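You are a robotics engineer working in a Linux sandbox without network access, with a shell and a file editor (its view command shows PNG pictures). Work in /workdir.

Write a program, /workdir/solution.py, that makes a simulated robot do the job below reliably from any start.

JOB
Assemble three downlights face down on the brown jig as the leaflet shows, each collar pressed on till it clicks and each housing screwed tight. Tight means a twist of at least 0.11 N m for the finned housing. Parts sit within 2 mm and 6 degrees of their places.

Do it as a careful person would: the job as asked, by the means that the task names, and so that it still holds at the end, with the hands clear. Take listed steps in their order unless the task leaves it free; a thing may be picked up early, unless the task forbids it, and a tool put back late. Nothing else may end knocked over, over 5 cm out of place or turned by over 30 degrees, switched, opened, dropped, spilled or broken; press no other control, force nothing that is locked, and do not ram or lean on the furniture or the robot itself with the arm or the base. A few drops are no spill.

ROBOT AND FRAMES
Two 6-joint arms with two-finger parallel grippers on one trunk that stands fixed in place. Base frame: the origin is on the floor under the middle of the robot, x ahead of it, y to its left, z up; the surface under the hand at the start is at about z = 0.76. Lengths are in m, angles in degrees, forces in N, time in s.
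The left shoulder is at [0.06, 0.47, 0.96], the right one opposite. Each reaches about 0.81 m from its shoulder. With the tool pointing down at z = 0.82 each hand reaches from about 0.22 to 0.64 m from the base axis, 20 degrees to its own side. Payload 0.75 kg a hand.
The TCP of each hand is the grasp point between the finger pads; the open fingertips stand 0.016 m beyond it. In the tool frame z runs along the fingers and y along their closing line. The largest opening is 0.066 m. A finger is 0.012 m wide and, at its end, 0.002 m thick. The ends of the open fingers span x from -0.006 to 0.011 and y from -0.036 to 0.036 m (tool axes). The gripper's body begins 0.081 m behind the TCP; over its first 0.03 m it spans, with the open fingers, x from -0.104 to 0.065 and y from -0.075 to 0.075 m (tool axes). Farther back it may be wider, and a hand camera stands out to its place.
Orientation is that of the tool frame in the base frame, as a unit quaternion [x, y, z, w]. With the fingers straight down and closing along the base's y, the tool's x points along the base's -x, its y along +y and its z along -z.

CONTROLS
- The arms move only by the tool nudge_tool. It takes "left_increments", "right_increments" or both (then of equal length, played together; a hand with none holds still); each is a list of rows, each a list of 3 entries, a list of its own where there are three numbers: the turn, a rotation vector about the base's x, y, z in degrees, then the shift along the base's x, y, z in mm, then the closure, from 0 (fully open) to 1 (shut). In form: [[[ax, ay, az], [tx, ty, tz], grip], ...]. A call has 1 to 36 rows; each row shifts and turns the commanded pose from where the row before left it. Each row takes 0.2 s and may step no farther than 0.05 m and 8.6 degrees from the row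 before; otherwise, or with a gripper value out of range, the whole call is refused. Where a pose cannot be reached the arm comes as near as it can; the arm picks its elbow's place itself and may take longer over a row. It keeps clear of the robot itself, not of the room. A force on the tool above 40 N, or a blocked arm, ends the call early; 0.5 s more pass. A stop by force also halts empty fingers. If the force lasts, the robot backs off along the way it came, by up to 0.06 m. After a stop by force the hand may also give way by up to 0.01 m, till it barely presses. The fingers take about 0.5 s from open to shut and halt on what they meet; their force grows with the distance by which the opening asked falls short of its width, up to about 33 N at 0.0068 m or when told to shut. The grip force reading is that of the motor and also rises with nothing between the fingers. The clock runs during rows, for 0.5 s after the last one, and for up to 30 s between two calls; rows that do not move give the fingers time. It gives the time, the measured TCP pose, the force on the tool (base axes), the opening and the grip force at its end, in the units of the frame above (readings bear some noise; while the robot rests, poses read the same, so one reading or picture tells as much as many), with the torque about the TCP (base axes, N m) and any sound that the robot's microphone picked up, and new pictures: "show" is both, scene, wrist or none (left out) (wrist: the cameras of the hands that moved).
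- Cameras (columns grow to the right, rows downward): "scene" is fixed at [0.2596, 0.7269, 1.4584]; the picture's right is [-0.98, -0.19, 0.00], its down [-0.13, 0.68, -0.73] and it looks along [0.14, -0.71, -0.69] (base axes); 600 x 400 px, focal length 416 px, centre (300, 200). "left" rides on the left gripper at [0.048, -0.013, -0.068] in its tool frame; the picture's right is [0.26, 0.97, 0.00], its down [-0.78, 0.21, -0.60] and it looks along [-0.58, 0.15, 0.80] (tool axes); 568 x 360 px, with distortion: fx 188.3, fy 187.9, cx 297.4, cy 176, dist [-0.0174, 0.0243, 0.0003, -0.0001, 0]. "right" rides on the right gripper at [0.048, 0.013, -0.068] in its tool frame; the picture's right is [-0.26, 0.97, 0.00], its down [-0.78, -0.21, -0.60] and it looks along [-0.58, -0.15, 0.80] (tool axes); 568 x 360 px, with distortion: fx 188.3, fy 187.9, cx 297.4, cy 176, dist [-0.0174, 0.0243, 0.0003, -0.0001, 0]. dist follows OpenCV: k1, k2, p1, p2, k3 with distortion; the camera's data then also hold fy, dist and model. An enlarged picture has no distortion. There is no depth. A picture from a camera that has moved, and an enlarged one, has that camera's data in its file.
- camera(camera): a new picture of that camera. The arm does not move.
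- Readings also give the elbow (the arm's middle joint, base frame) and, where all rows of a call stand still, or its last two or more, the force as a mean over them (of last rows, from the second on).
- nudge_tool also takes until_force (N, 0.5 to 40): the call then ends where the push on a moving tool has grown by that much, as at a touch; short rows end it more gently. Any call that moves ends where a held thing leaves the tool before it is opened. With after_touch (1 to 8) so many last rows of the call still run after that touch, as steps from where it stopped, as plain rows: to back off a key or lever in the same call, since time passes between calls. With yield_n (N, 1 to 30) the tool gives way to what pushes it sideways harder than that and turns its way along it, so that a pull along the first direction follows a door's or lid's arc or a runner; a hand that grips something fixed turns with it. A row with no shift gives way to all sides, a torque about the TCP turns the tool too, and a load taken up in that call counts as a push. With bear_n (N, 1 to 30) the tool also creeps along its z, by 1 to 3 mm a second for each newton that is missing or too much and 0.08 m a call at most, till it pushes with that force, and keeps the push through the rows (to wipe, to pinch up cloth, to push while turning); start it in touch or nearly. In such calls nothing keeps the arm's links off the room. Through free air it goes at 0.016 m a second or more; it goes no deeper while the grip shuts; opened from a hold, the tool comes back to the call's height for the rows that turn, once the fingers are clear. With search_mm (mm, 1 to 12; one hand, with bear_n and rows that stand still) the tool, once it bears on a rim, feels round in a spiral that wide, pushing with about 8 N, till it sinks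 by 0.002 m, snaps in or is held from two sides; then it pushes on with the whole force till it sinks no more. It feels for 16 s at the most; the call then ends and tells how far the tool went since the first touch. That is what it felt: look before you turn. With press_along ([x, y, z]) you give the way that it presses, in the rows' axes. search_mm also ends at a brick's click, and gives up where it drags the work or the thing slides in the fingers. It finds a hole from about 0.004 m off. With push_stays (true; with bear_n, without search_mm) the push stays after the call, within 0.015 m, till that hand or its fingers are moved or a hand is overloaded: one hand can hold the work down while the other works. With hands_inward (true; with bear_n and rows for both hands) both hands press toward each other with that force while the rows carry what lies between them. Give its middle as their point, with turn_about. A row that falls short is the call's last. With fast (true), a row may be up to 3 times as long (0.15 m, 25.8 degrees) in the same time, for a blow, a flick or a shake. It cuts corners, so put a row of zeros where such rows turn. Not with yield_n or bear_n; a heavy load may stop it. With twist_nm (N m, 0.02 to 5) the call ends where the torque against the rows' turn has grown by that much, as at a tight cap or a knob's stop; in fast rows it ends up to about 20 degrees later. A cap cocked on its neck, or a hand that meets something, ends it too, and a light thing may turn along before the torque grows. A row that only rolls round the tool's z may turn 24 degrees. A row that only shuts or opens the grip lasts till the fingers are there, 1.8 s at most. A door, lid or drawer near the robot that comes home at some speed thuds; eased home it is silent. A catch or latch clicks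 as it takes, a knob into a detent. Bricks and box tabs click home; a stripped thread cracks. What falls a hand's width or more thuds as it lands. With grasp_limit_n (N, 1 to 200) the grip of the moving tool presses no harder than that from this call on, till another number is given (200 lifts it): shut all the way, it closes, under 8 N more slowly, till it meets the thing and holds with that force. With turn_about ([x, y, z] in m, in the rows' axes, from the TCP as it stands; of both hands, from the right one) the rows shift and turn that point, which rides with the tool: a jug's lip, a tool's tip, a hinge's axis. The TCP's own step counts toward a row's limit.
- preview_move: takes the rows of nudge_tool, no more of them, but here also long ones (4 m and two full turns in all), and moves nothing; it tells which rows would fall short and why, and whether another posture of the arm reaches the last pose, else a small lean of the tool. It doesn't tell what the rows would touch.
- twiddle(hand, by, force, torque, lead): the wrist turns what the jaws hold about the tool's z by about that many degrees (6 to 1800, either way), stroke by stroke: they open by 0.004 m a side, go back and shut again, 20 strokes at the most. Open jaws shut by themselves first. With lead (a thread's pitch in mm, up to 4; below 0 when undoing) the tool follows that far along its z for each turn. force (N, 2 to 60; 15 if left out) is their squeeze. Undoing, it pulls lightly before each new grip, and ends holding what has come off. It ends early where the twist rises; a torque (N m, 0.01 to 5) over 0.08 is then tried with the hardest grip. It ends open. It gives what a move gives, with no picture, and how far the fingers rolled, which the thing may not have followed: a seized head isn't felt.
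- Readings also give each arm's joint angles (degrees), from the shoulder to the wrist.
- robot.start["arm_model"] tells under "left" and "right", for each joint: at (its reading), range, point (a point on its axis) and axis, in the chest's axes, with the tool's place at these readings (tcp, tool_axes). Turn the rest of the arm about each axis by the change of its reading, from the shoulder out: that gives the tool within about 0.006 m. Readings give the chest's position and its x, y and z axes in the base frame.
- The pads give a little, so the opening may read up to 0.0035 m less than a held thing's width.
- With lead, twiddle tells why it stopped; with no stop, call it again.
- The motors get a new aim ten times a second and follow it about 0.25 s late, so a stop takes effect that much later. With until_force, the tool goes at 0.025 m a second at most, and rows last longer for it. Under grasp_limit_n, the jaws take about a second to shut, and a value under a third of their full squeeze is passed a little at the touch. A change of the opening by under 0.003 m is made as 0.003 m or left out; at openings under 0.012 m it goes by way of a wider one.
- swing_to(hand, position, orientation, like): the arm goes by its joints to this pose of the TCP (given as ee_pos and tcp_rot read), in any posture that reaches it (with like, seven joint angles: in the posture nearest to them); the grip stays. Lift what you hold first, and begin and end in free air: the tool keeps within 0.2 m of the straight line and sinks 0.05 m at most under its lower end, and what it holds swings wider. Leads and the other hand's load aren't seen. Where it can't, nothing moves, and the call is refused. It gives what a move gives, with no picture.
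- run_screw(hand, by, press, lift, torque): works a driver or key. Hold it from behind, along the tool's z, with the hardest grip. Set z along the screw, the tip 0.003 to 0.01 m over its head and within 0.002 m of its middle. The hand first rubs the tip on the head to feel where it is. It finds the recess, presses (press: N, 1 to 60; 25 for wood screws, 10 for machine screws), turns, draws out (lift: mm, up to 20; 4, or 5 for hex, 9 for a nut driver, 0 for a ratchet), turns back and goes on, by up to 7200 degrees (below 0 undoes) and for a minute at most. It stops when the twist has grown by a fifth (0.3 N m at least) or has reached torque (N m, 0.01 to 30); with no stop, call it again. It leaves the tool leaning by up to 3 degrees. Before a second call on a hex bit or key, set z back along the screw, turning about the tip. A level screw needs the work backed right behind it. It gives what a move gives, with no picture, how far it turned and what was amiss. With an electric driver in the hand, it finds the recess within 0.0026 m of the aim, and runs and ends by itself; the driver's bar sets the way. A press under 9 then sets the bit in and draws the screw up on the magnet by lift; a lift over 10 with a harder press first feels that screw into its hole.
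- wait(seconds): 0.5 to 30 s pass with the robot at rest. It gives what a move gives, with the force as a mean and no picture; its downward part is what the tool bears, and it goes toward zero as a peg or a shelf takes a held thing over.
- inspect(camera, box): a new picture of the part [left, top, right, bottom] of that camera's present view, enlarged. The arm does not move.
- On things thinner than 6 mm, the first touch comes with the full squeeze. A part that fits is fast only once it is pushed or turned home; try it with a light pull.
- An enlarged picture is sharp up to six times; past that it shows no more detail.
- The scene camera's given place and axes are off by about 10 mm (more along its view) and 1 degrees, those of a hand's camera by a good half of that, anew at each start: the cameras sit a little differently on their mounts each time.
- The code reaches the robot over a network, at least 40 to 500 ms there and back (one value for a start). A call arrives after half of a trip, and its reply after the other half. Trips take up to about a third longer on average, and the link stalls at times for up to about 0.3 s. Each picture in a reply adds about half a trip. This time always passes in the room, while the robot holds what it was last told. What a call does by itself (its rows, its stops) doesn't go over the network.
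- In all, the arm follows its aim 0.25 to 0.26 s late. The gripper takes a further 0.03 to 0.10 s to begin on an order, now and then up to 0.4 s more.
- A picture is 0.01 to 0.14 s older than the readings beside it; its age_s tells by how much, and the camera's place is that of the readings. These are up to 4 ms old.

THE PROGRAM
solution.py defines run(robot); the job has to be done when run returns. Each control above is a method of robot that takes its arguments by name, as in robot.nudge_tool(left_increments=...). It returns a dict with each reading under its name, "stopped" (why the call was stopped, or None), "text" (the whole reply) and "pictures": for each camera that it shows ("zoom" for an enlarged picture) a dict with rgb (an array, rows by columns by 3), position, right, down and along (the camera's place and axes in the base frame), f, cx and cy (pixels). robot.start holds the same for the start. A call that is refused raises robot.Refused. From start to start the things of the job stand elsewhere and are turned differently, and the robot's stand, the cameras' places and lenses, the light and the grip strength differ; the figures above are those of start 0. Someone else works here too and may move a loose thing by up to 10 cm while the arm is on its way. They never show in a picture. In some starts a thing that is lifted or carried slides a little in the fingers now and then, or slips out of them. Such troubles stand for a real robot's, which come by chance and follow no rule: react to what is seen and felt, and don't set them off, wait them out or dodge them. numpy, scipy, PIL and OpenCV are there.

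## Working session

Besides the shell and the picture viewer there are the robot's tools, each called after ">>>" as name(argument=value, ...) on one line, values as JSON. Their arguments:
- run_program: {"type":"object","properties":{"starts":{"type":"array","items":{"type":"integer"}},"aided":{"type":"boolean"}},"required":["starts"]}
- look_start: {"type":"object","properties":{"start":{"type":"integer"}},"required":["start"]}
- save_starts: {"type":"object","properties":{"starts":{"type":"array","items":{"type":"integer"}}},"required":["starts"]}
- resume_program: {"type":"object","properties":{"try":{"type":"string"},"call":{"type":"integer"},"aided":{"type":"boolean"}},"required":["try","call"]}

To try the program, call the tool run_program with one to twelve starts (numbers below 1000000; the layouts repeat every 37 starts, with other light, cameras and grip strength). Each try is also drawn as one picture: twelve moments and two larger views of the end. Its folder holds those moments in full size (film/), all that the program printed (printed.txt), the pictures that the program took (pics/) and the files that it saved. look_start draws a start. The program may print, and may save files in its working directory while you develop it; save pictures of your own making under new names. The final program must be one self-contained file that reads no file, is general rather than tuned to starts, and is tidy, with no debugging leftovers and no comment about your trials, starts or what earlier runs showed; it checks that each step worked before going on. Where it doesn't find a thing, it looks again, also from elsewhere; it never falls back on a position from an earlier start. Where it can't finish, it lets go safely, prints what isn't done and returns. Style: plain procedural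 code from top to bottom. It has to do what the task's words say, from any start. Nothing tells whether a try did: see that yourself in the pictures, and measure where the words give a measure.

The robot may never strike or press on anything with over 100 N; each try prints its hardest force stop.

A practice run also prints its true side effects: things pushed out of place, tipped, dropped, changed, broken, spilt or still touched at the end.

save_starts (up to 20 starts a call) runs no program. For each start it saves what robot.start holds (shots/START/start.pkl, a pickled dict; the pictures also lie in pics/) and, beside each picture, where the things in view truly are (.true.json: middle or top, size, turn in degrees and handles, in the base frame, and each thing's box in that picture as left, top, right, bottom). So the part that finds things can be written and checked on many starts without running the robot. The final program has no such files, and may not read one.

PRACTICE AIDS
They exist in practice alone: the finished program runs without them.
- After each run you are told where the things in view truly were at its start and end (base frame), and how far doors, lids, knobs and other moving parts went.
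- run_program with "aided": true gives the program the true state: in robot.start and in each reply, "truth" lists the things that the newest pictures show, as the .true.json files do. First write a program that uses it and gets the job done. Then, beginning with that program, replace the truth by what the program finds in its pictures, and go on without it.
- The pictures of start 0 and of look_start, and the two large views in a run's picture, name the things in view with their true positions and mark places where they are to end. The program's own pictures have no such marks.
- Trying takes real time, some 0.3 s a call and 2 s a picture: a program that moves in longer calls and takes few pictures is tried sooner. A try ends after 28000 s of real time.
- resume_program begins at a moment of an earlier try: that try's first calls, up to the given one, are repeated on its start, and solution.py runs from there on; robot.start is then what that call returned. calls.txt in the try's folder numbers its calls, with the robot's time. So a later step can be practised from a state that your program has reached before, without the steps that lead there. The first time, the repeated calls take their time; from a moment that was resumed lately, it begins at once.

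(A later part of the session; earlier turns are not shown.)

```bash
cd /workdir; ls; cat build.sh; wc -l src/*.py
```

```text
E32.pkl
__pycache__
arms26.pkl
ba1.pkl
ba1.py
ba2.py
ba3.py
build.sh
cal15.py
cases.pkl
dbg.py
devlib.py
drop1.py
dv.py
e_touch.py
exp.py
f1.py
k1.py
k10.py
k11.py
k12.py
k13.py
k14.py
k15.py
k15a.txt
k15b.txt
k16.py
k16_0.pkl
k16_1.pkl
k2.py
k3.py
k4.py
k5.py
k6.py
k7.py
k8.py
k9.py
kin.py
lv.py
m1.py
m2.py
m3.py
m4.py
m5.py
m6.py
m7.py
m8.py
montage.py
mv1.py
old
p1.py
p2.py
p3.py
p4.py
pics
press.pkl
q1.py
q10.py
q2.py
q3.py
q4.py
q5.py
q6.py
q7.py
q8.py
q9.py
r1.py
r2.py
r3.py
r4.py
r5.py
r6.py
r7.py
r8.py
rep1.py
res8.pkl
rings.pkl
runs
s1.py
s10.py
s11.py
s12.py
s13.py
s14.py
s2.py
s3.py
s4.py
s5.py
s6.py
s7.py
s8.py
s9.py
seg.py
seqs.pkl
shots
solution.py
src
st.py
start0
t1.py
t10.py
t2.py
t3.py
t4.py
t5.py
t6.py
t7.py
t8.py
t9.py
tv.py
v
world10.pkl
world11.pkl
world13.pkl
world14.pkl
world16.pkl
world19.pkl
world4.pkl
world8.pkl
world9.pkl
#!/bin/bash
cd /workdir
if [ "$1" = final ]; then cat src/*.py | grep -v '#dev$' > solution.py; else cat src/*.py dbg.py > solution.py; fi
python3 -m py_compile solution.py && wc -l solution.py
  105 src/a_geometry.py
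  109 src/b_shapes.py
  132 src/c_vision.py
  251 src/d_arm.py
  123 src/e_calibration.py
  161 src/f_survey.py
  183 src/g_plan.py
  377 src/h_handle.py
  136 src/i_run.py
 1577 total
```

```bash
cd /workdir; cat src/a_geometry.py src/b_shapes.py src/c_vision.py
```

```text
"""Assembles three downlights on their jig with two arms and their wrist cameras."""
import cv2
import numpy as np
from scipy.optimize import least_squares
from scipy.spatial.transform import Rotation

MM = 0.001
DEG = np.pi / 180
UP = np.array([0.0, 0.0, 1.0])
TABLE = 0.76
AHEAD = np.array([0.48, 0.0, TABLE])  # the middle of the hands' common reach, where a search begins


# ---------------------------------------------------------------- frames and kinematics

UPPER_ARM, FOREARM, HAND = 0.30585, 0.3, 0.1998
FINGERTIP = 0.016
ELBOW_BEND = 11.227


def frame(position=(0, 0, 0), turn=(0, 0, 0)):
    """A 4 x 4 pose from a position and a rotation vector or matrix."""
    pose = np.eye(4)
    turn = np.asarray(turn, float)
    pose[:3, :3] = turn if turn.ndim == 2 else cv2.Rodrigues(turn)[0]
    pose[:3, 3] = position
    return pose


def inverse(pose):
    return frame(-pose[:3, 3] @ pose[:3, :3], pose[:3, :3].T)


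def apply(pose, points):
    return points @ pose[:3, :3].T + pose[:3, 3]


def shifted(pose, shift):
    return frame(pose[:3, 3] + shift, pose[:3, :3])


def difference(pose, origin):
    """Shift and rotation vector that take origin to pose, in the axes they are given in."""
    turn = Rotation.from_matrix(pose[:3, :3] @ origin[:3, :3].T).as_rotvec()
    return np.r_[pose[:3, 3] - origin[:3, 3], turn]


def unit(vector):
    return vector / np.linalg.norm(vector)


def wrap(angle, period=2 * np.pi):
    return (angle + period / 2) % period - period / 2


def heading_of(pose):
    return np.arctan2(pose[1, 0], pose[0, 0])


def levelled(pose):
    return frame(pose[:3, 3], heading_of(pose) * UP)


def about_y(angle):
    c, s = np.cos(angle), np.sin(angle)
    return np.array([[c, 0, s], [0, 1, 0], [-s, 0, c]])


def about_z(angle):
    c, s = np.cos(angle), np.sin(angle)
    return np.array([[c, -s, 0], [s, c, 0], [0, 0, 1]])


def leaning(heading, lean):
    """Tool axes with the fingers down, leaning toward a heading, and a level closing line."""
    return about_z(heading) @ about_y(np.pi - lean)


def forward(shoulder, q):
    """Pose of the TCP and the arm's Jacobian at the joint angles q."""
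    base = about_z(q[0])
    upper = base @ about_y(q[1])
    fore = upper @ about_y(q[2])
    rolled = fore @ about_z(q[3])
    hand = rolled @ about_y(q[4]) @ about_z(q[5])
    elbow = shoulder + UPPER_ARM * upper[:, 2]
    wrist = elbow + FOREARM * fore[:, 2]
    tcp = wrist + HAND * hand[:, 2]
    axes = np.array([UP, base[:, 1], base[:, 1], fore[:, 2], rolled[:, 1], hand[:, 2]])
    levers = tcp - np.array([shoulder, shoulder, elbow, wrist, wrist, wrist])
    return frame(tcp, hand), np.hstack([np.cross(axes, levers), axes]).T


def backward(shoulder, pose):
    """Joint angles for a TCP pose; a pose beyond reach gives a straight elbow."""
    wrist = pose[:3, 3] - HAND * pose[:3, 2] - shoulder
    bend = np.clip((wrist @ wrist - UPPER_ARM ** 2 - FOREARM ** 2) / (2 * UPPER_ARM * FOREARM), -1, 1)
    swing, elbow = np.arctan2(wrist[1], wrist[0]), np.arccos(bend)
    lift = (np.arctan2(np.hypot(wrist[0], wrist[1]), wrist[2])
            - np.arctan2(FOREARM * np.sin(elbow), UPPER_ARM + FOREARM * bend))
    m = (about_z(swing) @ about_y(lift + elbow)).T @ pose[:3, :3]
    return np.array([swing, lift, elbow, np.arctan2(m[1, 2], m[0, 2]),
                     np.arccos(np.clip(m[2, 2], -1, 1)), np.arctan2(m[2, 1], -m[2, 0])])


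# ---------------------------------------------------------------- what the things look like

CELL = 0.2 * MM


def circle(radius, height, x=0.0, y=0.0, count=72):
    """Points and tangents of a level circle; sizes in mm."""
    angle = np.arange(count) * 2 * np.pi / count
    c, s = np.cos(angle), np.sin(angle)
    return np.c_[radius * c + x, radius * s + y, np.full(count, height)] * MM, np.c_[-s, c, np.zeros(count)]


def line(start, end, count):
    """Points and tangents of a straight edge, clear of its ends; sizes in mm."""
    start, end = np.array(start) * MM, np.array(end) * MM
    points = start + (end - start) * ((np.arange(count) + 1) / (count + 1))[:, None]
    return points, np.tile(unit(end - start), (count, 1))


def turned(edge, angle):
    return tuple(part @ about_z(angle).T for part in edge)


def make_shape(edges, profile=None):
    """A thing's visible edges and, for a round thing, the solid that its (r, z) profile sweeps."""
    shape = {'points': np.vstack([edge[0] for edge in edges]), 'tangents': np.vstack([edge[1] for edge in edges])}
    if profile:
        solid = np.zeros((350, 250), np.uint8)
        cv2.fillPoly(solid, [np.round(np.array(profile) * MM / CELL).astype(np.int32)], 1)
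        shape['solid'] = cv2.erode(solid, np.ones((3, 3)))
        shape['radius'], shape['top'] = np.max(profile, axis=0) * MM
    return shape


def finger_shape(width):
    """The edges that outline both fingers, in the tool frame."""
    edges = []
    for side in (-1, 1):
        def at(x, y, z):
            return x, side * (width / MM / 2 + y), z
        edges += [line(at(8.1, 1.76, 16), at(14.3, 14.75, -14), 20), line(at(7.5, 0, 16), at(-1.5, 0, 16), 8),
                  line(at(-1.8, 0, 16), at(-12.05, 2.75, -14), 20)]
    return make_shape(edges)


def finger_corners(width, side):
    """Corners of a block that holds one finger, in the tool frame."""
    corners = np.array([(8.2, 0, 16), (8.2, 1.8, 16), (-1.8, 0, 16), (-1.8, 1.8, 16),
                        (21, 5, -44), (21, 28, -44), (-22.5, 5, -44), (-22.5, 28, -44)]) * MM
    return (corners + [0, width / 2, 0]) * [1, side, 1]


JIG_NEAR, JIG_FAR, JIG_END, JIG_TOP, PITCH = -62.25, 52.35, 175.1, 12.0, 115.2
LOWER_EDGE, UPPER_EDGE, BOSS = 0.6, 10.9, (17.1, 17.9)


def jig_shape(eye, outline=False):
    """The jig's edges, or only its outline, as an eye at this place in the jig's frame sees them."""
    corners = [(JIG_NEAR, -JIG_END), (JIG_NEAR, JIG_END), (JIG_FAR, JIG_END), (JIG_FAR, -JIG_END)]
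    beyond = [JIG_NEAR - eye[0] / MM, eye[1] / MM - JIG_END, eye[0] / MM - JIG_FAR, -JIG_END - eye[1] / MM]
    edges = [] if outline else [circle(*BOSS, y=k * PITCH, count=36) for k in (-1, 0, 1)]
    for k, count in enumerate((70, 24, 70, 24)):
        heights = [UPPER_EDGE] if beyond[k] < 25 else [LOWER_EDGE] if outline else [LOWER_EDGE, UPPER_EDGE]
        edges += [line((*corners[k], height), (*corners[(k + 1) % 4], height), count) for height in heights]
    return make_shape(edges)


PINS = [(x, y) for x in (-7.75, 7.75) for y in (-40.6, 40.6)]
PIN_TOP = 24.9

LEAFLET_HALF, LEAFLET_SLOPE, LEAFLET_TOP = 210, 56.5 * DEG, 265
LEAFLET_SHAPE = make_shape([line((0, -LEAFLET_HALF, 1.3), (0, LEAFLET_HALF, 1.3), 40)] + [
    line((0, y, 1.3), (150 * np.cos(LEAFLET_SLOPE), y, 1.3 + 150 * np.sin(LEAFLET_SLOPE)), 30)
    for y in (-LEAFLET_HALF, LEAFLET_HALF)])

EAR = ([line((x, -4, z), (x, 4, z), 3) for x, z in ((30.9, 8.7), (35.1, 10.3), (39, 10.3), (43.9, 8.7))]
       + [line((31, y, 8.7), (44, y, 8.7), 6) for y in (-4, 4)])
EARS = EAR + [turned(edge, np.pi) for edge in EAR]
FIN = [line((13, -1.15, 62.3), (26.3, -1.15, 62.3), 4), line((13, 1.15, 62.3), (26.3, 1.15, 62.3), 4),
       line((26.85, -1.5, 62.3), (26.85, 1.5, 62.3), 2)]
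FINS = [turned(edge, k * np.pi / 8) for k in range(16) for edge in FIN]
SHAPES = {
    'jig': make_shape([circle(*BOSS)] + [circle(1.2, PIN_TOP, x, y, 12) for x, y in PINS]
                      + [circle(3, JIG_TOP, x, y, 12) for x, y in PINS], [(0, 12), (18, 12), BOSS, (0, BOSS[1])]),
    'ring': make_shape([circle(35.1, 3), circle(24.35, 13.1), circle(23.35, 12.9), circle(19.9, 3)] + EARS,
                       [(20, 0), (35.1, 0), (35.1, 3), (24.35, 3), (24.35, 13), (23.35, 13), (23.35, 3), (20, 3)]),
    'bowl': make_shape([circle(10.95, 23.4), circle(15.4, 26), circle(22.15, 1)],
                       [(0, 0), (22.1, 0), (21, 10), (15.4, 20), (15.4, 26), (14.2, 26), (14.2, 23.4), (0, 23.4)]),
    'lens': make_shape([circle(13.57, 8), circle(12.02, 8.15), circle(13.56, 0.66)],
                       [(0, 0), (13.55, 0), (13.55, 8), (0, 8)]),
    'collar': make_shape([circle(4.9, 22.85, count=36), circle(16, 17.9), circle(17.85, 17.9), circle(19, 0.35)],
                         [(0, 0), (19, 0), (17.85, 17.8), (8, 17.8), (6.1, 22.7), (0, 22.7)]),
    'led': make_shape([circle(10, 9.2), circle(15.03, 8.6), circle(15.1, 0.2)], [(0, 0), (15, 0), (15, 8.7), (0, 9)]),
    'housing': make_shape([circle(28.55, 1.9)] + FINS, [(0, 0), (28.5, 0), (26.3, 62), (0, 62)])}

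# The leaflet's steps in their order. In mm: the width that the fingers read, the height of their tips on the
# part, how high over the table the part comes to rest at a station, and how far above that it is still free.
# Last, the share of its edges that a picture bears out when it is in plain view.
PARTS = {
    'ring': {'width': 48.6, 'hold': 4.2, 'seat': 12.0, 'free': 13, 'plain': 0.6},
    'bowl': {'width': 30.7, 'hold': 19.0, 'seat': 14.8, 'free': 12, 'plain': 0.7},
    'lens': {'width': 25.4, 'hold': 4.2, 'seat': 38.2, 'free': 5, 'plain': 0.72},
    'collar': {'width': 36.5, 'hold': 6.0, 'seat': 35.0, 'free': 15, 'plain': 0.72},
    'led': {'width': 28.9, 'hold': 3.3, 'seat': 51.6, 'free': 7, 'plain': 0.72},
    'housing': {'width': 52.7, 'hold': 42.0, 'seat': 19.0, 'free': 9, 'plain': 0.8}}
COLLAR_SHOULDER, THREAD, SCREW_TRAVEL = 17.9 * MM, 1.5 * MM, 4 * MM
TWIST = {1: 0.2, -1: 0.45}  # N m at which a stroke ends, screwing down and undoing


# ---------------------------------------------------------------- fitting shapes to pictures

def project(view, points):
    """Pixels and depths of world points."""
    local = (points - view['camera'][:3, 3]) @ view['camera'][:3, :3]
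    depth = local[..., 2]
    return local[..., :2] / np.maximum(depth, 1e-3)[..., None] * view['f'] + view['centre'], depth


def sample(image, pixels):
    """Values of an image at pixels of any shape; zero outside of it."""
    grid = pixels.reshape(-1, pixels.shape[-2], 2).astype(np.float32)
    values = cv2.remap(image, grid, None, cv2.INTER_LINEAR)
    return values.reshape(pixels.shape[:-1] + image.shape[2:])


def smooth(rgb, sigma):
    """The picture on a scale that gives edges in the shade the weight of those in the light."""
    return cv2.GaussianBlur(np.sqrt(rgb.astype(np.float32) + 8), (0, 0), sigma)


def edge_directions(image, faint):
    """Per pixel, cosine and sine of twice the edge normal's angle, fading out on faint edges."""
    dx = cv2.Sobel(image, cv2.CV_32F, 1, 0, scale=0.125)
    dy = cv2.Sobel(image, cv2.CV_32F, 0, 1, scale=0.125)
    xx, yy, xy = (dx * dx).sum(2), (dy * dy).sum(2), (dx * dy).sum(2)
    return np.dstack([xx - yy, 2 * xy]) / (xx + yy + faint ** 2)[..., None]


def edge_normals(view, points, tangents):
    pixels = project(view, points)[0]
    along = project(view, points + 1e-4 * tangents)[0] - pixels
    along /= np.linalg.norm(along, axis=1, keepdims=True) + 1e-12
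    return pixels, np.c_[-along[:, 1], along[:, 0]]


def hidden(points, eye, shape, pose):
    """Which points the solid of a round shape hides from the eye."""
    if 'solid' not in shape:
        return np.zeros(len(points), bool)
    local = inverse(pose)
    points, eye = apply(local, points), apply(local, eye)
    rays = (eye - points) / np.linalg.norm(eye - points, axis=1, keepdims=True)
    length = np.clip((shape['top'] - points[:, 2]) / np.maximum(rays[:, 2], 0.01), 2 * MM, 0.09).max()
    path = points[:, None] + rays[:, None] * np.arange(0.7 * MM, length, 0.7 * MM)[:, None]
    cells = np.stack([np.hypot(path[..., 0], path[..., 1]), path[..., 2]], -1) / CELL
    return sample(shape['solid'], cells).max(1) > 0


def exposed_edges(view, shape, pose, others=()):
    """The edge points of a shape that no solid hides, and their tangents, in the shape's frame."""
    world = apply(pose, shape['points'])
    seen = project(view, world)[1] > 0.02
    for other, place in ((shape, pose), *others):
        seen &= ~hidden(world, view['camera'][:3, 3], other, place)
    return shape['points'][seen], shape['tangents'][seen]


def visible_edges(view, shape, pose, others=()):
    """Those exposed edge points that lie in the free part of the picture."""
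    points, tangents = exposed_edges(view, shape, pose, others)
    seen = sample(view['free'], project(view, apply(pose, points))[0]) > 0 if len(points) else []
    return points[seen], tangents[seen]


def shift_grid(wide, long, step, high=0.0):
    """Shifts on a grid that spans so many mm to either side along x, y and z."""
    axes = [np.arange(-(half // step), half // step + 1) * step for half in (wide, long, high)]
    return np.stack(np.meshgrid(*axes), -1).reshape(-1, 3) * MM


def match(view, shape, pose, shifts, others=()):
    """For each shift of the pose: how well the shape's edges lie along the picture's, and the share in view."""
    points, tangents = exposed_edges(view, shape, pose, others)
    if len(points) < 12:
        return np.zeros((2, len(shifts)))
    some = np.linspace(0, len(points) - 1, min(len(points), 101)).astype(int)
    world = apply(pose, points[some])
    normals = edge_normals(view, world, tangents[some] @ pose[:3, :3].T)[1]
    wanted = np.c_[normals[:, 0] ** 2 - normals[:, 1] ** 2, 2 * normals[:, 0] * normals[:, 1]]
    pixels = project(view, world + shifts[:, None])[0]
    free = sample(view['free'], pixels)
    agreement = ((sample(view['directions'], pixels) * wanted).sum(2) * free).mean(1)
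    return agreement / (0.2 + 0.8 * free.mean(1)), free.mean(1)


def nearest_edges(view, pixels, normals, reach):
    """Distance along each normal to the best edge within reach, and how distinct that edge is."""
    steps = np.arange(-reach - 1.5, reach + 1.75, 0.5)
    tangents = np.c_[normals[:, 1], -normals[:, 0]]
    lines = pixels[:, None] + normals[:, None] * steps[:, None]
    profile = sum(sample(view['image'], lines + side * tangents[:, None]) for side in (-1.5, 0, 1.5)) / 3
    slope = np.linalg.norm(profile[:, 4:] - profile[:, :-4], axis=2)
    usable = cv2.erode(sample(view['free'], lines), np.ones((1, 5)))[:, 3:-3] > 0
    before, here, after = slope[:, :-2], slope[:, 1:-1], slope[:, 2:]
    steps = steps[3:-3]
    peaks = (here >= before) & (here > after) & usable
    merit = peaks * np.sqrt(here) * np.exp(-(steps / reach) ** 2)
    best = np.arange(len(pixels)), merit.argmax(1)
    between = 0.25 * (before - after)[best] / np.minimum((before - 2 * here + after)[best], -1e-6)
    strength = (here * peaks)[best] ** 2
    return steps[best[1]] + np.clip(between, -0.5, 0.5), strength / (strength + 0.45 ** 2)


def refine(view, shape, guess, slack, reaches, others=(), start=None):
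    """Fits a pose to the picture's edges; slack is how far the guess may be off, as shift and turn.

    The fit holds the pose, its covariance, and the share of the shape's visible edges that the
    picture bears out.
    """
    pose = guess if start is None else start
    for reach in reaches:
        points, tangents = visible_edges(view, shape, pose, others)
        if len(points) < 12:
            return {'pose': pose, 'share': 0.0, 'spread': np.diag(slack ** 2)}
        pixels, normals = edge_normals(view, apply(pose, points), tangents @ pose[:3, :3].T)
        gaps, strength = nearest_edges(view, pixels, normals, reach)
        targets = pixels + normals * gaps[:, None]
        for _ in range(3):
            world = apply(pose, points)
            pixels, depth = project(view, world)
            gaps = ((targets - pixels) * normals).sum(1)
            toward = np.c_[normals * view['f'], -((pixels - view['centre']) * normals).sum(1)]
            toward = toward / depth[:, None] @ view['camera'][:3, :3].T
            slopes = np.c_[toward, np.cross(world - pose[:3, 3], toward)]
            weights = strength / (1 + (gaps / (0.25 * reach)) ** 2) / reach ** 2
            spread = np.linalg.inv(slopes.T @ (slopes * weights[:, None]) + np.diag(slack ** -2.0))
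            step = spread @ (slopes.T @ (weights * gaps) - difference(pose, guess) / slack ** 2)
            pose = frame(pose[:3, 3] + step[:3], cv2.Rodrigues(step[3:])[0] @ pose[:3, :3])
    return {'pose': pose, 'share': float(np.mean(strength * (np.abs(gaps) < 1.2))), 'spread': spread}
```

```bash
cd /workdir; cat src/d_arm.py src/e_calibration.py
```

```text
# ---------------------------------------------------------------- moving the arms

OPEN = 0.066
SAG = np.array([0.0, 2.3, 1.27, 3.1, 2.0, 0.0]) * DEG  # per metre of a joint's lever
PLAY = np.array([0.12, 0.33, 0.33, 0.16, 0.18, 0.15]) * DEG


def stated_camera(picture):
    """The pose that a picture states for its camera."""
    axes = np.transpose([picture['right'], picture['down'], picture['along']])
    return frame(picture['position'], Rotation.from_matrix(axes).as_matrix())


def new_arm(start, name):
    """What is known of an arm: its model, its errors and its latest state."""
    shoulder = np.round(np.add(start['arm_model'][name]['point'][1], start['chest position']), 3)
    arm = {'name': name, 'side': 1 if name == 'left' else -1, 'shoulder': shoulder, 'offsets': np.zeros(6),
           'base': np.zeros(3), 'opening': OPEN, 'load': None, 'parked': False}
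    note(arm, start)
    arm['aim'] = tool_pose(arm)
    arm['mount'] = arm['stated mount'] = inverse(tool_pose(arm)) @ stated_camera(start['pictures'][name])
    return arm


def note(arm, reply):
    """Takes in a reply's readings; the joint angles are sharpened with the finer pose reading."""
    name, flip = arm['name'], -arm['side']
    a = reply[name + '_joint angles']
    q = np.array([flip * a[0], a[1] + ELBOW_BEND, a[3] - ELBOW_BEND, flip * a[4], a[5], flip * a[6]]) * DEG
    pose, jacobian = forward(arm['shoulder'], q)
    read = frame(reply[name + '_ee_pos'], Rotation.from_quat(reply[name + '_tcp_rot']).as_matrix())
    trust = np.repeat([1e4, 1.2e3], 3)
    slopes = jacobian * trust[:, None]
    misfit = difference(read, pose) * trust
    arm['q'] = q + np.linalg.solve(slopes.T @ slopes + 1.6e3 ** 2 * np.eye(6), slopes.T @ misfit)
    arm['width'] = reply[name + '_width']


def tool_pose(arm, q=None):
    """Where the tool truly is at these joint readings (the present ones if left out)."""
    return shifted(forward(arm['shoulder'], (arm['q'] if q is None else q) + arm['offsets'])[0], arm['base'])


def joints_for(arm, pose):
    """The joint readings at which the tool truly has this pose."""
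    return backward(arm['shoulder'] + arm['base'], pose) - arm['offsets']


def command_for(arm, q, way=0):
    """The pose to command so that the joints get to q against their weight and, going this way, their friction."""
    sag = SAG * forward(arm['shoulder'], q)[1][2]
    play = PLAY + [0, 0.4 * abs(sag[1]), 0, 0, 0, 0]
    return forward(arm['shoulder'], q + sag + way * play)[0]


def play(robot, arm, commands, **options):
    """Plays commanded poses, as a rule one to a row, and returns the last reply."""
    rows = []
    for command in commands:
        step = difference(command, arm['aim'])
        pieces = 1 + int(max(np.linalg.norm(step[:3]) / 0.049, np.linalg.norm(step[3:]) / (8.5 * DEG)))
        shift, turn = np.round(step[:3] / MM / pieces, 1), np.round(step[3:] / DEG / pieces, 2)
        arm['aim'] = frame(arm['aim'][:3, 3] + pieces * shift * MM,
                           cv2.Rodrigues(pieces * turn * DEG)[0] @ arm['aim'][:3, :3])
        rows += [[turn.tolist(), shift.tolist(), float(1 - arm['opening'] / OPEN)]] * pieces
    for first in range(0, len(rows), 36):
        reply = robot.nudge_tool(**{arm['name'] + '_increments': rows[first:first + 36]}, **options)
        note(arm, reply)
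        if reply['stopped']:
            print('   STOPPED', reply['stopped'])  #dev
            break
    return reply


def relax(robot, arm):
    """Commands the arm to stay where it is without pushing; later rows build on this command."""
    command = command_for(arm, arm['q'])
    try:
        note(arm, robot.swing_to(hand=arm['name'], position=command[:3, 3].tolist(),
                                 orientation=Rotation.from_matrix(command[:3, :3]).as_quat().tolist()))
        arm['aim'] = command
    except robot.Refused:
        print('   REFUSED relax')  #dev
        play(robot, arm, [command])


def drive(robot, arm, commands, **options):
    """Plays commanded poses; where the robot has changed the command itself, it is set anew."""
    reply = play(robot, arm, commands, **options)
    if reply['stopped'] or 'bear_n' in options:
        arm['aim'] = forward(arm['shoulder'], arm['q'])[0]
        relax(robot, arm)
    return reply


def set_fingers(robot, arm, opening):
    arm['opening'] = float(np.clip(opening, 0, OPEN))
    drive(robot, arm, [arm['aim']])


def follow(robot, arm, poses, **options):
    """Takes the tool through true poses, one to a row, with the joints' sag and friction made up for."""
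    commands, way, before = [], np.zeros(6), arm['q']
    for pose in poses:
        q = joints_for(arm, pose)
        way, before = np.clip(way + (q - before) / (0.1 * DEG), -1, 1), q
        commands.append(command_for(arm, q, way))
    arm['parked'] = False
    before = arm['q']  #dev
    reply = drive(robot, arm, commands + commands[-1:], **options)
    LOG.append(('follow', arm['name'], np.array([before] + [joints_for(arm, p) for p in poses]), way, arm['q'], bool(reply['stopped']), arm['load'] and arm['load']['kind'], __import__('sys')._getframe(2).f_code.co_name, __import__('sys')._getframe(2).f_lineno))  #dev
    return reply


def bearing(arm, point):
    """Heading from the arm's shoulder to a point."""
    return np.arctan2(point[1] - arm['shoulder'][1], point[0] - arm['shoulder'][0])


def between(arm, start, end, shares):
    """Poses on the way from start to end: the wrist goes straight, and the hand turns evenly against the arm."""
    first, last = (pose[:3, 3] - HAND * pose[:3, 2] for pose in (start, end))
    axes = about_z(-bearing(arm, first)) @ start[:3, :3]
    turn = Rotation.from_matrix(axes.T @ about_z(-bearing(arm, last)) @ end[:3, :3]).as_rotvec()
    poses = []
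    for share in shares:
        wrist = first + (last - first) * share
        hand = about_z(bearing(arm, wrist)) @ axes @ cv2.Rodrigues(turn * share)[0]
        poses.append(frame(wrist + HAND * hand[:, 2], hand))
    return poses


def ramp(arm, start, end, pace):
    """Poses from start to end, easing in and out, at most pace apart."""
    poses = between(arm, start, end, np.linspace(0, 1, 5))
    steps = np.array([difference(b, a) for a, b in zip(poses, poses[1:])])
    length = 4 * max(np.linalg.norm(steps[:, :3], axis=1).max() / pace,
                     np.linalg.norm(steps[:, 3:], axis=1).max() / (7.5 * DEG))
    speeds = np.r_[0.4, np.ones(int(length)), 0.6, 0.2]
    return between(arm, start, end, np.cumsum(speeds) / speeds.sum())


def move(robot, arm, *poses, pace=0.04, **options):
    """Takes the tool to one true pose after the other."""
    legs = zip((tool_pose(arm), *poses), poses)
    return follow(robot, arm, [pose for start, end in legs for pose in ramp(arm, start, end, pace)], **options)


def descend(robot, arm, pose):
    """Lowers the tool to a pose; where it misses, it comes down anew and aims off by its miss."""
    goal = pose
    move(robot, arm, goal, pace=0.006)
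    for _ in range(4):
        miss = (pose - tool_pose(arm))[:3, 3]
        if np.linalg.norm(miss) < 2 * MM:
            break
        print('   miss', miss / MM)  #dev
        goal = shifted(goal, 0.6 * np.clip(miss, -3 * MM, 3 * MM))
        move(robot, arm, within_reach(arm, shifted(goal, 0.008 * UP)), pace=0.005)
        move(robot, arm, goal, pace=0.005)


def pointing(tip, heading, lean):
    """The tool pose that has the fingertips' middle at tip."""
    axes = leaning(heading, lean)
    return frame(tip - axes @ [0.003, 0, FINGERTIP], axes)


def strain(arm, pose):
    """A cost for coming near the ends of the joints' ranges or a straight elbow; infinite beyond them."""
    q = joints_for(arm, pose) / DEG
    if not (q[1] < 80.8 and 15 < q[2] < 158 and abs(q[3]) < 115 and 9 < q[4] < 118 and abs(q[5]) < 160):
        return np.inf
    return np.sum(np.maximum([(q[1] - 76) / 2, (42 - q[2]) / 8, (q[2] - 135) / 12, (35 - q[4]) / 10], 0) ** 2)


def within_reach(arm, pose):
    """The pose, drawn toward the shoulder as far as the arm needs it."""
    inward = about_z(bearing(arm, pose[:3, 3] - HAND * pose[:3, 2])) @ [-0.002, 0, 0]
    while joints_for(arm, pose)[2] < 16 * DEG:
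        pose = shifted(pose, inward)
    return pose


def go_high(robot, arm, pose):
    """Takes the empty hand to a pose high above the table, lifting it first if it is low."""
    here = tool_pose(arm)
    lift = [within_reach(arm, shifted(here, (0.89 - here[2, 3]) * UP))] if here[2, 3] < 0.88 else []
    move(robot, arm, *lift, within_reach(arm, pose))


def park(robot, arm):
    """Takes the hand to the front of its own shoulder, out of the other's way."""
    if not arm['parked']:
        go_high(robot, arm, pointing(arm['shoulder'] + [0.27, 0, 0.02], 0, 0))
        arm['parked'] = True


# ---------------------------------------------------------------- looking

WHOLE = (0, 0, 568, 360)


def look(robot, arm, box):
    """A picture of the hand's camera with its true pose and with the fingers masked out.

    It is taken anew while the arm is still coming to rest.
    """
    for _ in range(3):
        before = tool_pose(arm)
        picture = robot.inspect(camera=arm['name'], box=[int(edge) for edge in box])['pictures']['zoom']
        LOG.append(('look', arm['name'], backward(arm['shoulder'], stated_camera(picture) @ inverse(arm['stated mount'])), arm['q']))  #dev
        arm['q'] = backward(arm['shoulder'], stated_camera(picture) @ inverse(arm['stated mount']))
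        if np.linalg.norm((tool_pose(arm) - before)[:3, 3]) < 1.3 * MM:
            break
        print('   settling')  #dev
    rgb = np.asarray(picture['rgb'])
    view = {'rgb': rgb, 'f': picture['f'], 'centre': np.array([picture['cx'], picture['cy']]), 'q': arm['q'],
            'image': smooth(rgb, 0.8), 'directions': edge_directions(smooth(rgb, 1.4), 0.1)}
    return place_view(view, arm)


def place_view(view, arm):
    """Gives a view the poses that the arm's calibration implies, and its mask."""
    view['tool'] = tool_pose(arm, view['q'])
    view['camera'] = view['tool'] @ arm['mount']
    view['free'] = np.pad(np.ones(np.subtract(view['rgb'].shape[:2], 4), np.uint8), 2)
    for side in (-1, 1):
        pixels = project(view, apply(view['tool'], finger_corners(arm['width'], side)))[0]
        hull = cv2.convexHull(np.clip(pixels, -2e4, 2e4).astype(np.int32))
        cv2.fillConvexPoly(view['free'], hull, 0)
        cv2.polylines(view['free'], [hull], True, 0, int(3 + view['f'] / 70))
    return view


def look_at(robot, arm, points):
    """An enlarged picture that holds all of these world points."""
    whole = {'camera': tool_pose(arm) @ arm['mount'], 'f': 188.0, 'centre': np.array([297.0, 176.0])}
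    pixels = np.clip(project(whole, points)[0], 0, [568, 360])
    low, high = pixels.min(0), pixels.max(0)
    half = np.array([284, 180]) * np.clip(((high - low + 8) / [568, 360]).max(), 0.25, 1)
    middle = np.clip((low + high) / 2, half, [568, 360] - half)
    return look(robot, arm, np.r_[middle - half, middle + half])


def on_plane(view, pixels, height):
    """The world points at this height that the pixels show."""
    rays = np.c_[(pixels - view['centre']) / view['f'], np.ones(len(pixels))] @ view['camera'][:3, :3].T
    return view['camera'][:3, 3] + rays * ((height - view['camera'][2, 3]) / np.minimum(rays[:, 2:], -1e-3))


# ---------------------------------------------------------------- finding the jig and calibrating on it

CALIBRATION_VIEWS = (  # station (1 is the one nearest to the arm), heading from the radial, lean, tip height
    (0.6, 0, 12, 0.92), (1, -45, 8, 0.87), (1, 50, 8, 0.87), (0.7, 35, 28, 0.86), (0.7, -40, 28, 0.86),
    (0, 0, 32, 0.86), (1, 0, -5, 0.86), (0, -20, 20, 0.87), (0, 25, 22, 0.87))
CALIBRATION_BOX = (127, 0, 467, 215)


def fit_fingers(view):
    """The gripper's pose as this view has it, from the outline of the open fingers."""
    dark = cv2.GaussianBlur(np.clip(view['rgb'].max(2), 45, 85).astype(np.float32), (0, 0), view['f'] / 160)
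    dark = np.dstack([dark / 12] * 3)
    bare = {**view, 'free': np.pad(np.ones(np.subtract(dark.shape[:2], 4), np.uint8), 2)}
    rough = {**bare, 'image': dark, 'directions': edge_directions(dark, 0.1)}
    shape = finger_shape(OPEN)
    shifts = shift_grid(13, 13, 1, 13) @ view['camera'][:3, :3].T
    start = shifted(view['tool'], shifts[match(rough, shape, view['tool'], shifts)[0].argmax()])
    slack = np.repeat([20 * MM, 3 * DEG], 3)
    start = refine(rough, shape, view['tool'], slack, (12, 7, 4), start=start)['pose']
    return refine(bare, shape, view['tool'], slack, (2.5, 1.5), start=start)


def brown_patch(view, middle, margin):
    """The pixels of the largest brown patch that lies within margin of a jig with this middle."""
    red, green, blue = np.moveaxis(cv2.GaussianBlur(view['rgb'], (0, 0), 1).astype(np.float32), 2, 0)
    brown = (red > 1.25 * green + 3) & (red > 1.4 * blue) & (red > 40)
    places = on_plane(view, np.argwhere(brown)[:, ::-1], TABLE + JIG_TOP * MM)
    brown[brown] = (np.abs(places - middle)[:, :2] < np.array([-JIG_NEAR, JIG_END]) * MM + margin).all(1)
    count, labels, stats, _ = cv2.connectedComponentsWithStats(brown.astype(np.uint8))
    if count < 2 or stats[1:, cv2.CC_STAT_AREA].max() < 800:
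        return None
    return np.argwhere(labels == 1 + stats[1:, cv2.CC_STAT_AREA].argmax())[:, ::-1]


def fit_jig(view, guess, margin):
    """The jig's pose as this view has it, given that it lies within margin of the guess."""
    board = brown_patch(view, guess[:3, 3], margin)
    if board is None:
        return {'share': 0.0}
    filled = np.zeros(view['rgb'].shape, np.float32)
    cv2.fillConvexPoly(filled, cv2.convexHull(board.astype(np.int32)), (3, 3, 3))
    rough = {**view, 'image': cv2.GaussianBlur(filled, (0, 0), 1.5)}
    slack = np.array([margin, margin, 0.01, 2 * DEG, 2 * DEG, 4 * DEG])
    outline = jig_shape(apply(inverse(guess), view['camera'][:3, 3]), outline=True)
    fits = []
    for start in (guess, refine(rough, outline, guess, slack, (100, 60, 40, 25, 15, 8))['pose']):
        shape = jig_shape(apply(inverse(start), view['camera'][:3, 3]))
        fits += [refine(view, shape, guess, 4 * slack, reaches, start=start)
                 for reaches in ((12, 8, 5, 3, 2, 1.5), (5, 3, 2, 1.5))]
    return max(fits, key=lambda fit: fit['share'])


def sighting(view, fit, is_jig):
    """A fit with what is needed to compare it with a model of the arm."""
    wobble = np.diag(np.repeat([0.3 * MM, 0.08 * DEG] if is_jig else [0.3 * MM, 0.5 * DEG], 3))
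    wobble[:3, 3:] = np.cross(wobble[3:, 3:], fit['pose'][:3, 3] - view['tool'][:3, 3]).T
    weight = np.linalg.inv(np.linalg.cholesky(fit['spread'] + wobble @ wobble.T))
    return {'q': view['q'], 'camera': view['camera'], 'pose': fit['pose'], 'weight': weight, 'is_jig': is_jig}


def solve_errors(arm, sightings, jig):
    """Finds the joint offsets, base shift and camera mount that explain the sightings; returns the misfit."""
    stated = arm['stated mount']
    slack = np.r_[np.array([3, 0.7, 0.7, 2.5, 2.5, 2.5]) * DEG, 0.03, 0.03, 0.01, np.repeat([6 * MM, 0.7 * DEG], 3)]

    def misfit(scaled):
        x = scaled * slack
        arm['offsets'], arm['base'] = x[:6], x[6:9]
        arm['mount'] = frame(stated[:3, 3] + x[9:12], cv2.Rodrigues(x[12:])[0] @ stated[:3, :3])
        errors = []
        for seen in sightings:
            in_tool = inverse(tool_pose(arm, seen['q'])) @ jig if seen['is_jig'] else np.eye(4)
            error = seen['weight'] @ difference(seen['camera'] @ inverse(arm['mount']) @ in_tool, seen['pose'])
            errors.append(error / (1 + error @ error / 25) ** 0.25)
        return np.r_[np.ravel(errors), scaled]

    errors = misfit(least_squares(misfit, np.zeros(15), max_nfev=8).x)[:-15].reshape(-1, 6)
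    return np.sqrt(np.mean(errors[[seen['is_jig'] for seen in sightings]] ** 2, axis=1))


def sight_jig(arm, view, guess, margin, sightings):
    """Adds what a view shows of the fingers and the jig to the sightings; tells whether the jig was there."""
    fingers = fit_fingers(view)
    if fingers['share'] > 0.8:
        sightings.append(sighting(view, fingers, False))
        arm['mount'] = inverse(fingers['pose']) @ view['camera']
    board = fit_jig(place_view(view, arm), guess, margin)
    if board['share'] > 0.65:
        sightings.append(sighting(view, board, True))
    return board['share'] > 0.65


def calibrate(robot, arm, jig):
    """Finds the jig (unless it is known) and, on it, the arm's errors. Returns the jig's pose or None."""
    sightings = []
    middle = AHEAD if jig is None else jig[:3, 3]
    for back, aside in ((0.13, 0), (0.11, 0), (0.16, 0), (0.08, 0.15), (0.12, 0), (0.12, -0.15), (0.12, 0)):
        heading = bearing(arm, middle) / 3
        tip = middle + about_z(heading) @ [-back, aside, 0.21]
        move(robot, arm, within_reach(arm, pointing(tip, heading, 14 * DEG)))
        view = look(robot, arm, WHOLE)
        board = brown_patch(view, middle, [0.1, 0.25])
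        if board is None:
            continue
        places = on_plane(view, board, TABLE + JIG_TOP * MM)
        seen = np.r_[np.percentile(places[:, :2], [1, 99], axis=0).mean(0), TABLE]
        centred, middle = np.linalg.norm(seen - middle) < 0.06, seen if jig is None else middle
        if (centred or jig is not None) and sight_jig(arm, view, frame(middle), 0.06, sightings):
            break
    else:
        return None
    if jig is None:
        jig = frame([*sightings[-1]['pose'][:2, 3], TABLE])
    solve_errors(arm, sightings, jig)
    for station, turn, lean, height in CALIBRATION_VIEWS:
        tip = np.r_[jig[:2, 3] + [0, station * arm['side'] * PITCH * MM], height]
        move(robot, arm, within_reach(arm, pointing(tip, bearing(arm, tip) + turn * DEG, lean * DEG)))
        sight_jig(arm, look(robot, arm, CALIBRATION_BOX), jig, 0.04, sightings)
        misfits = solve_errors(arm, sightings, jig)
    print(arm['name'], len(sightings), misfits.round(1), arm['offsets'] / DEG, arm['base'] / MM, difference(arm['mount'], arm['stated mount']) / np.repeat([MM, DEG], 3))  #dev
    return jig if (misfits < 2).sum() >= 5 else None
```

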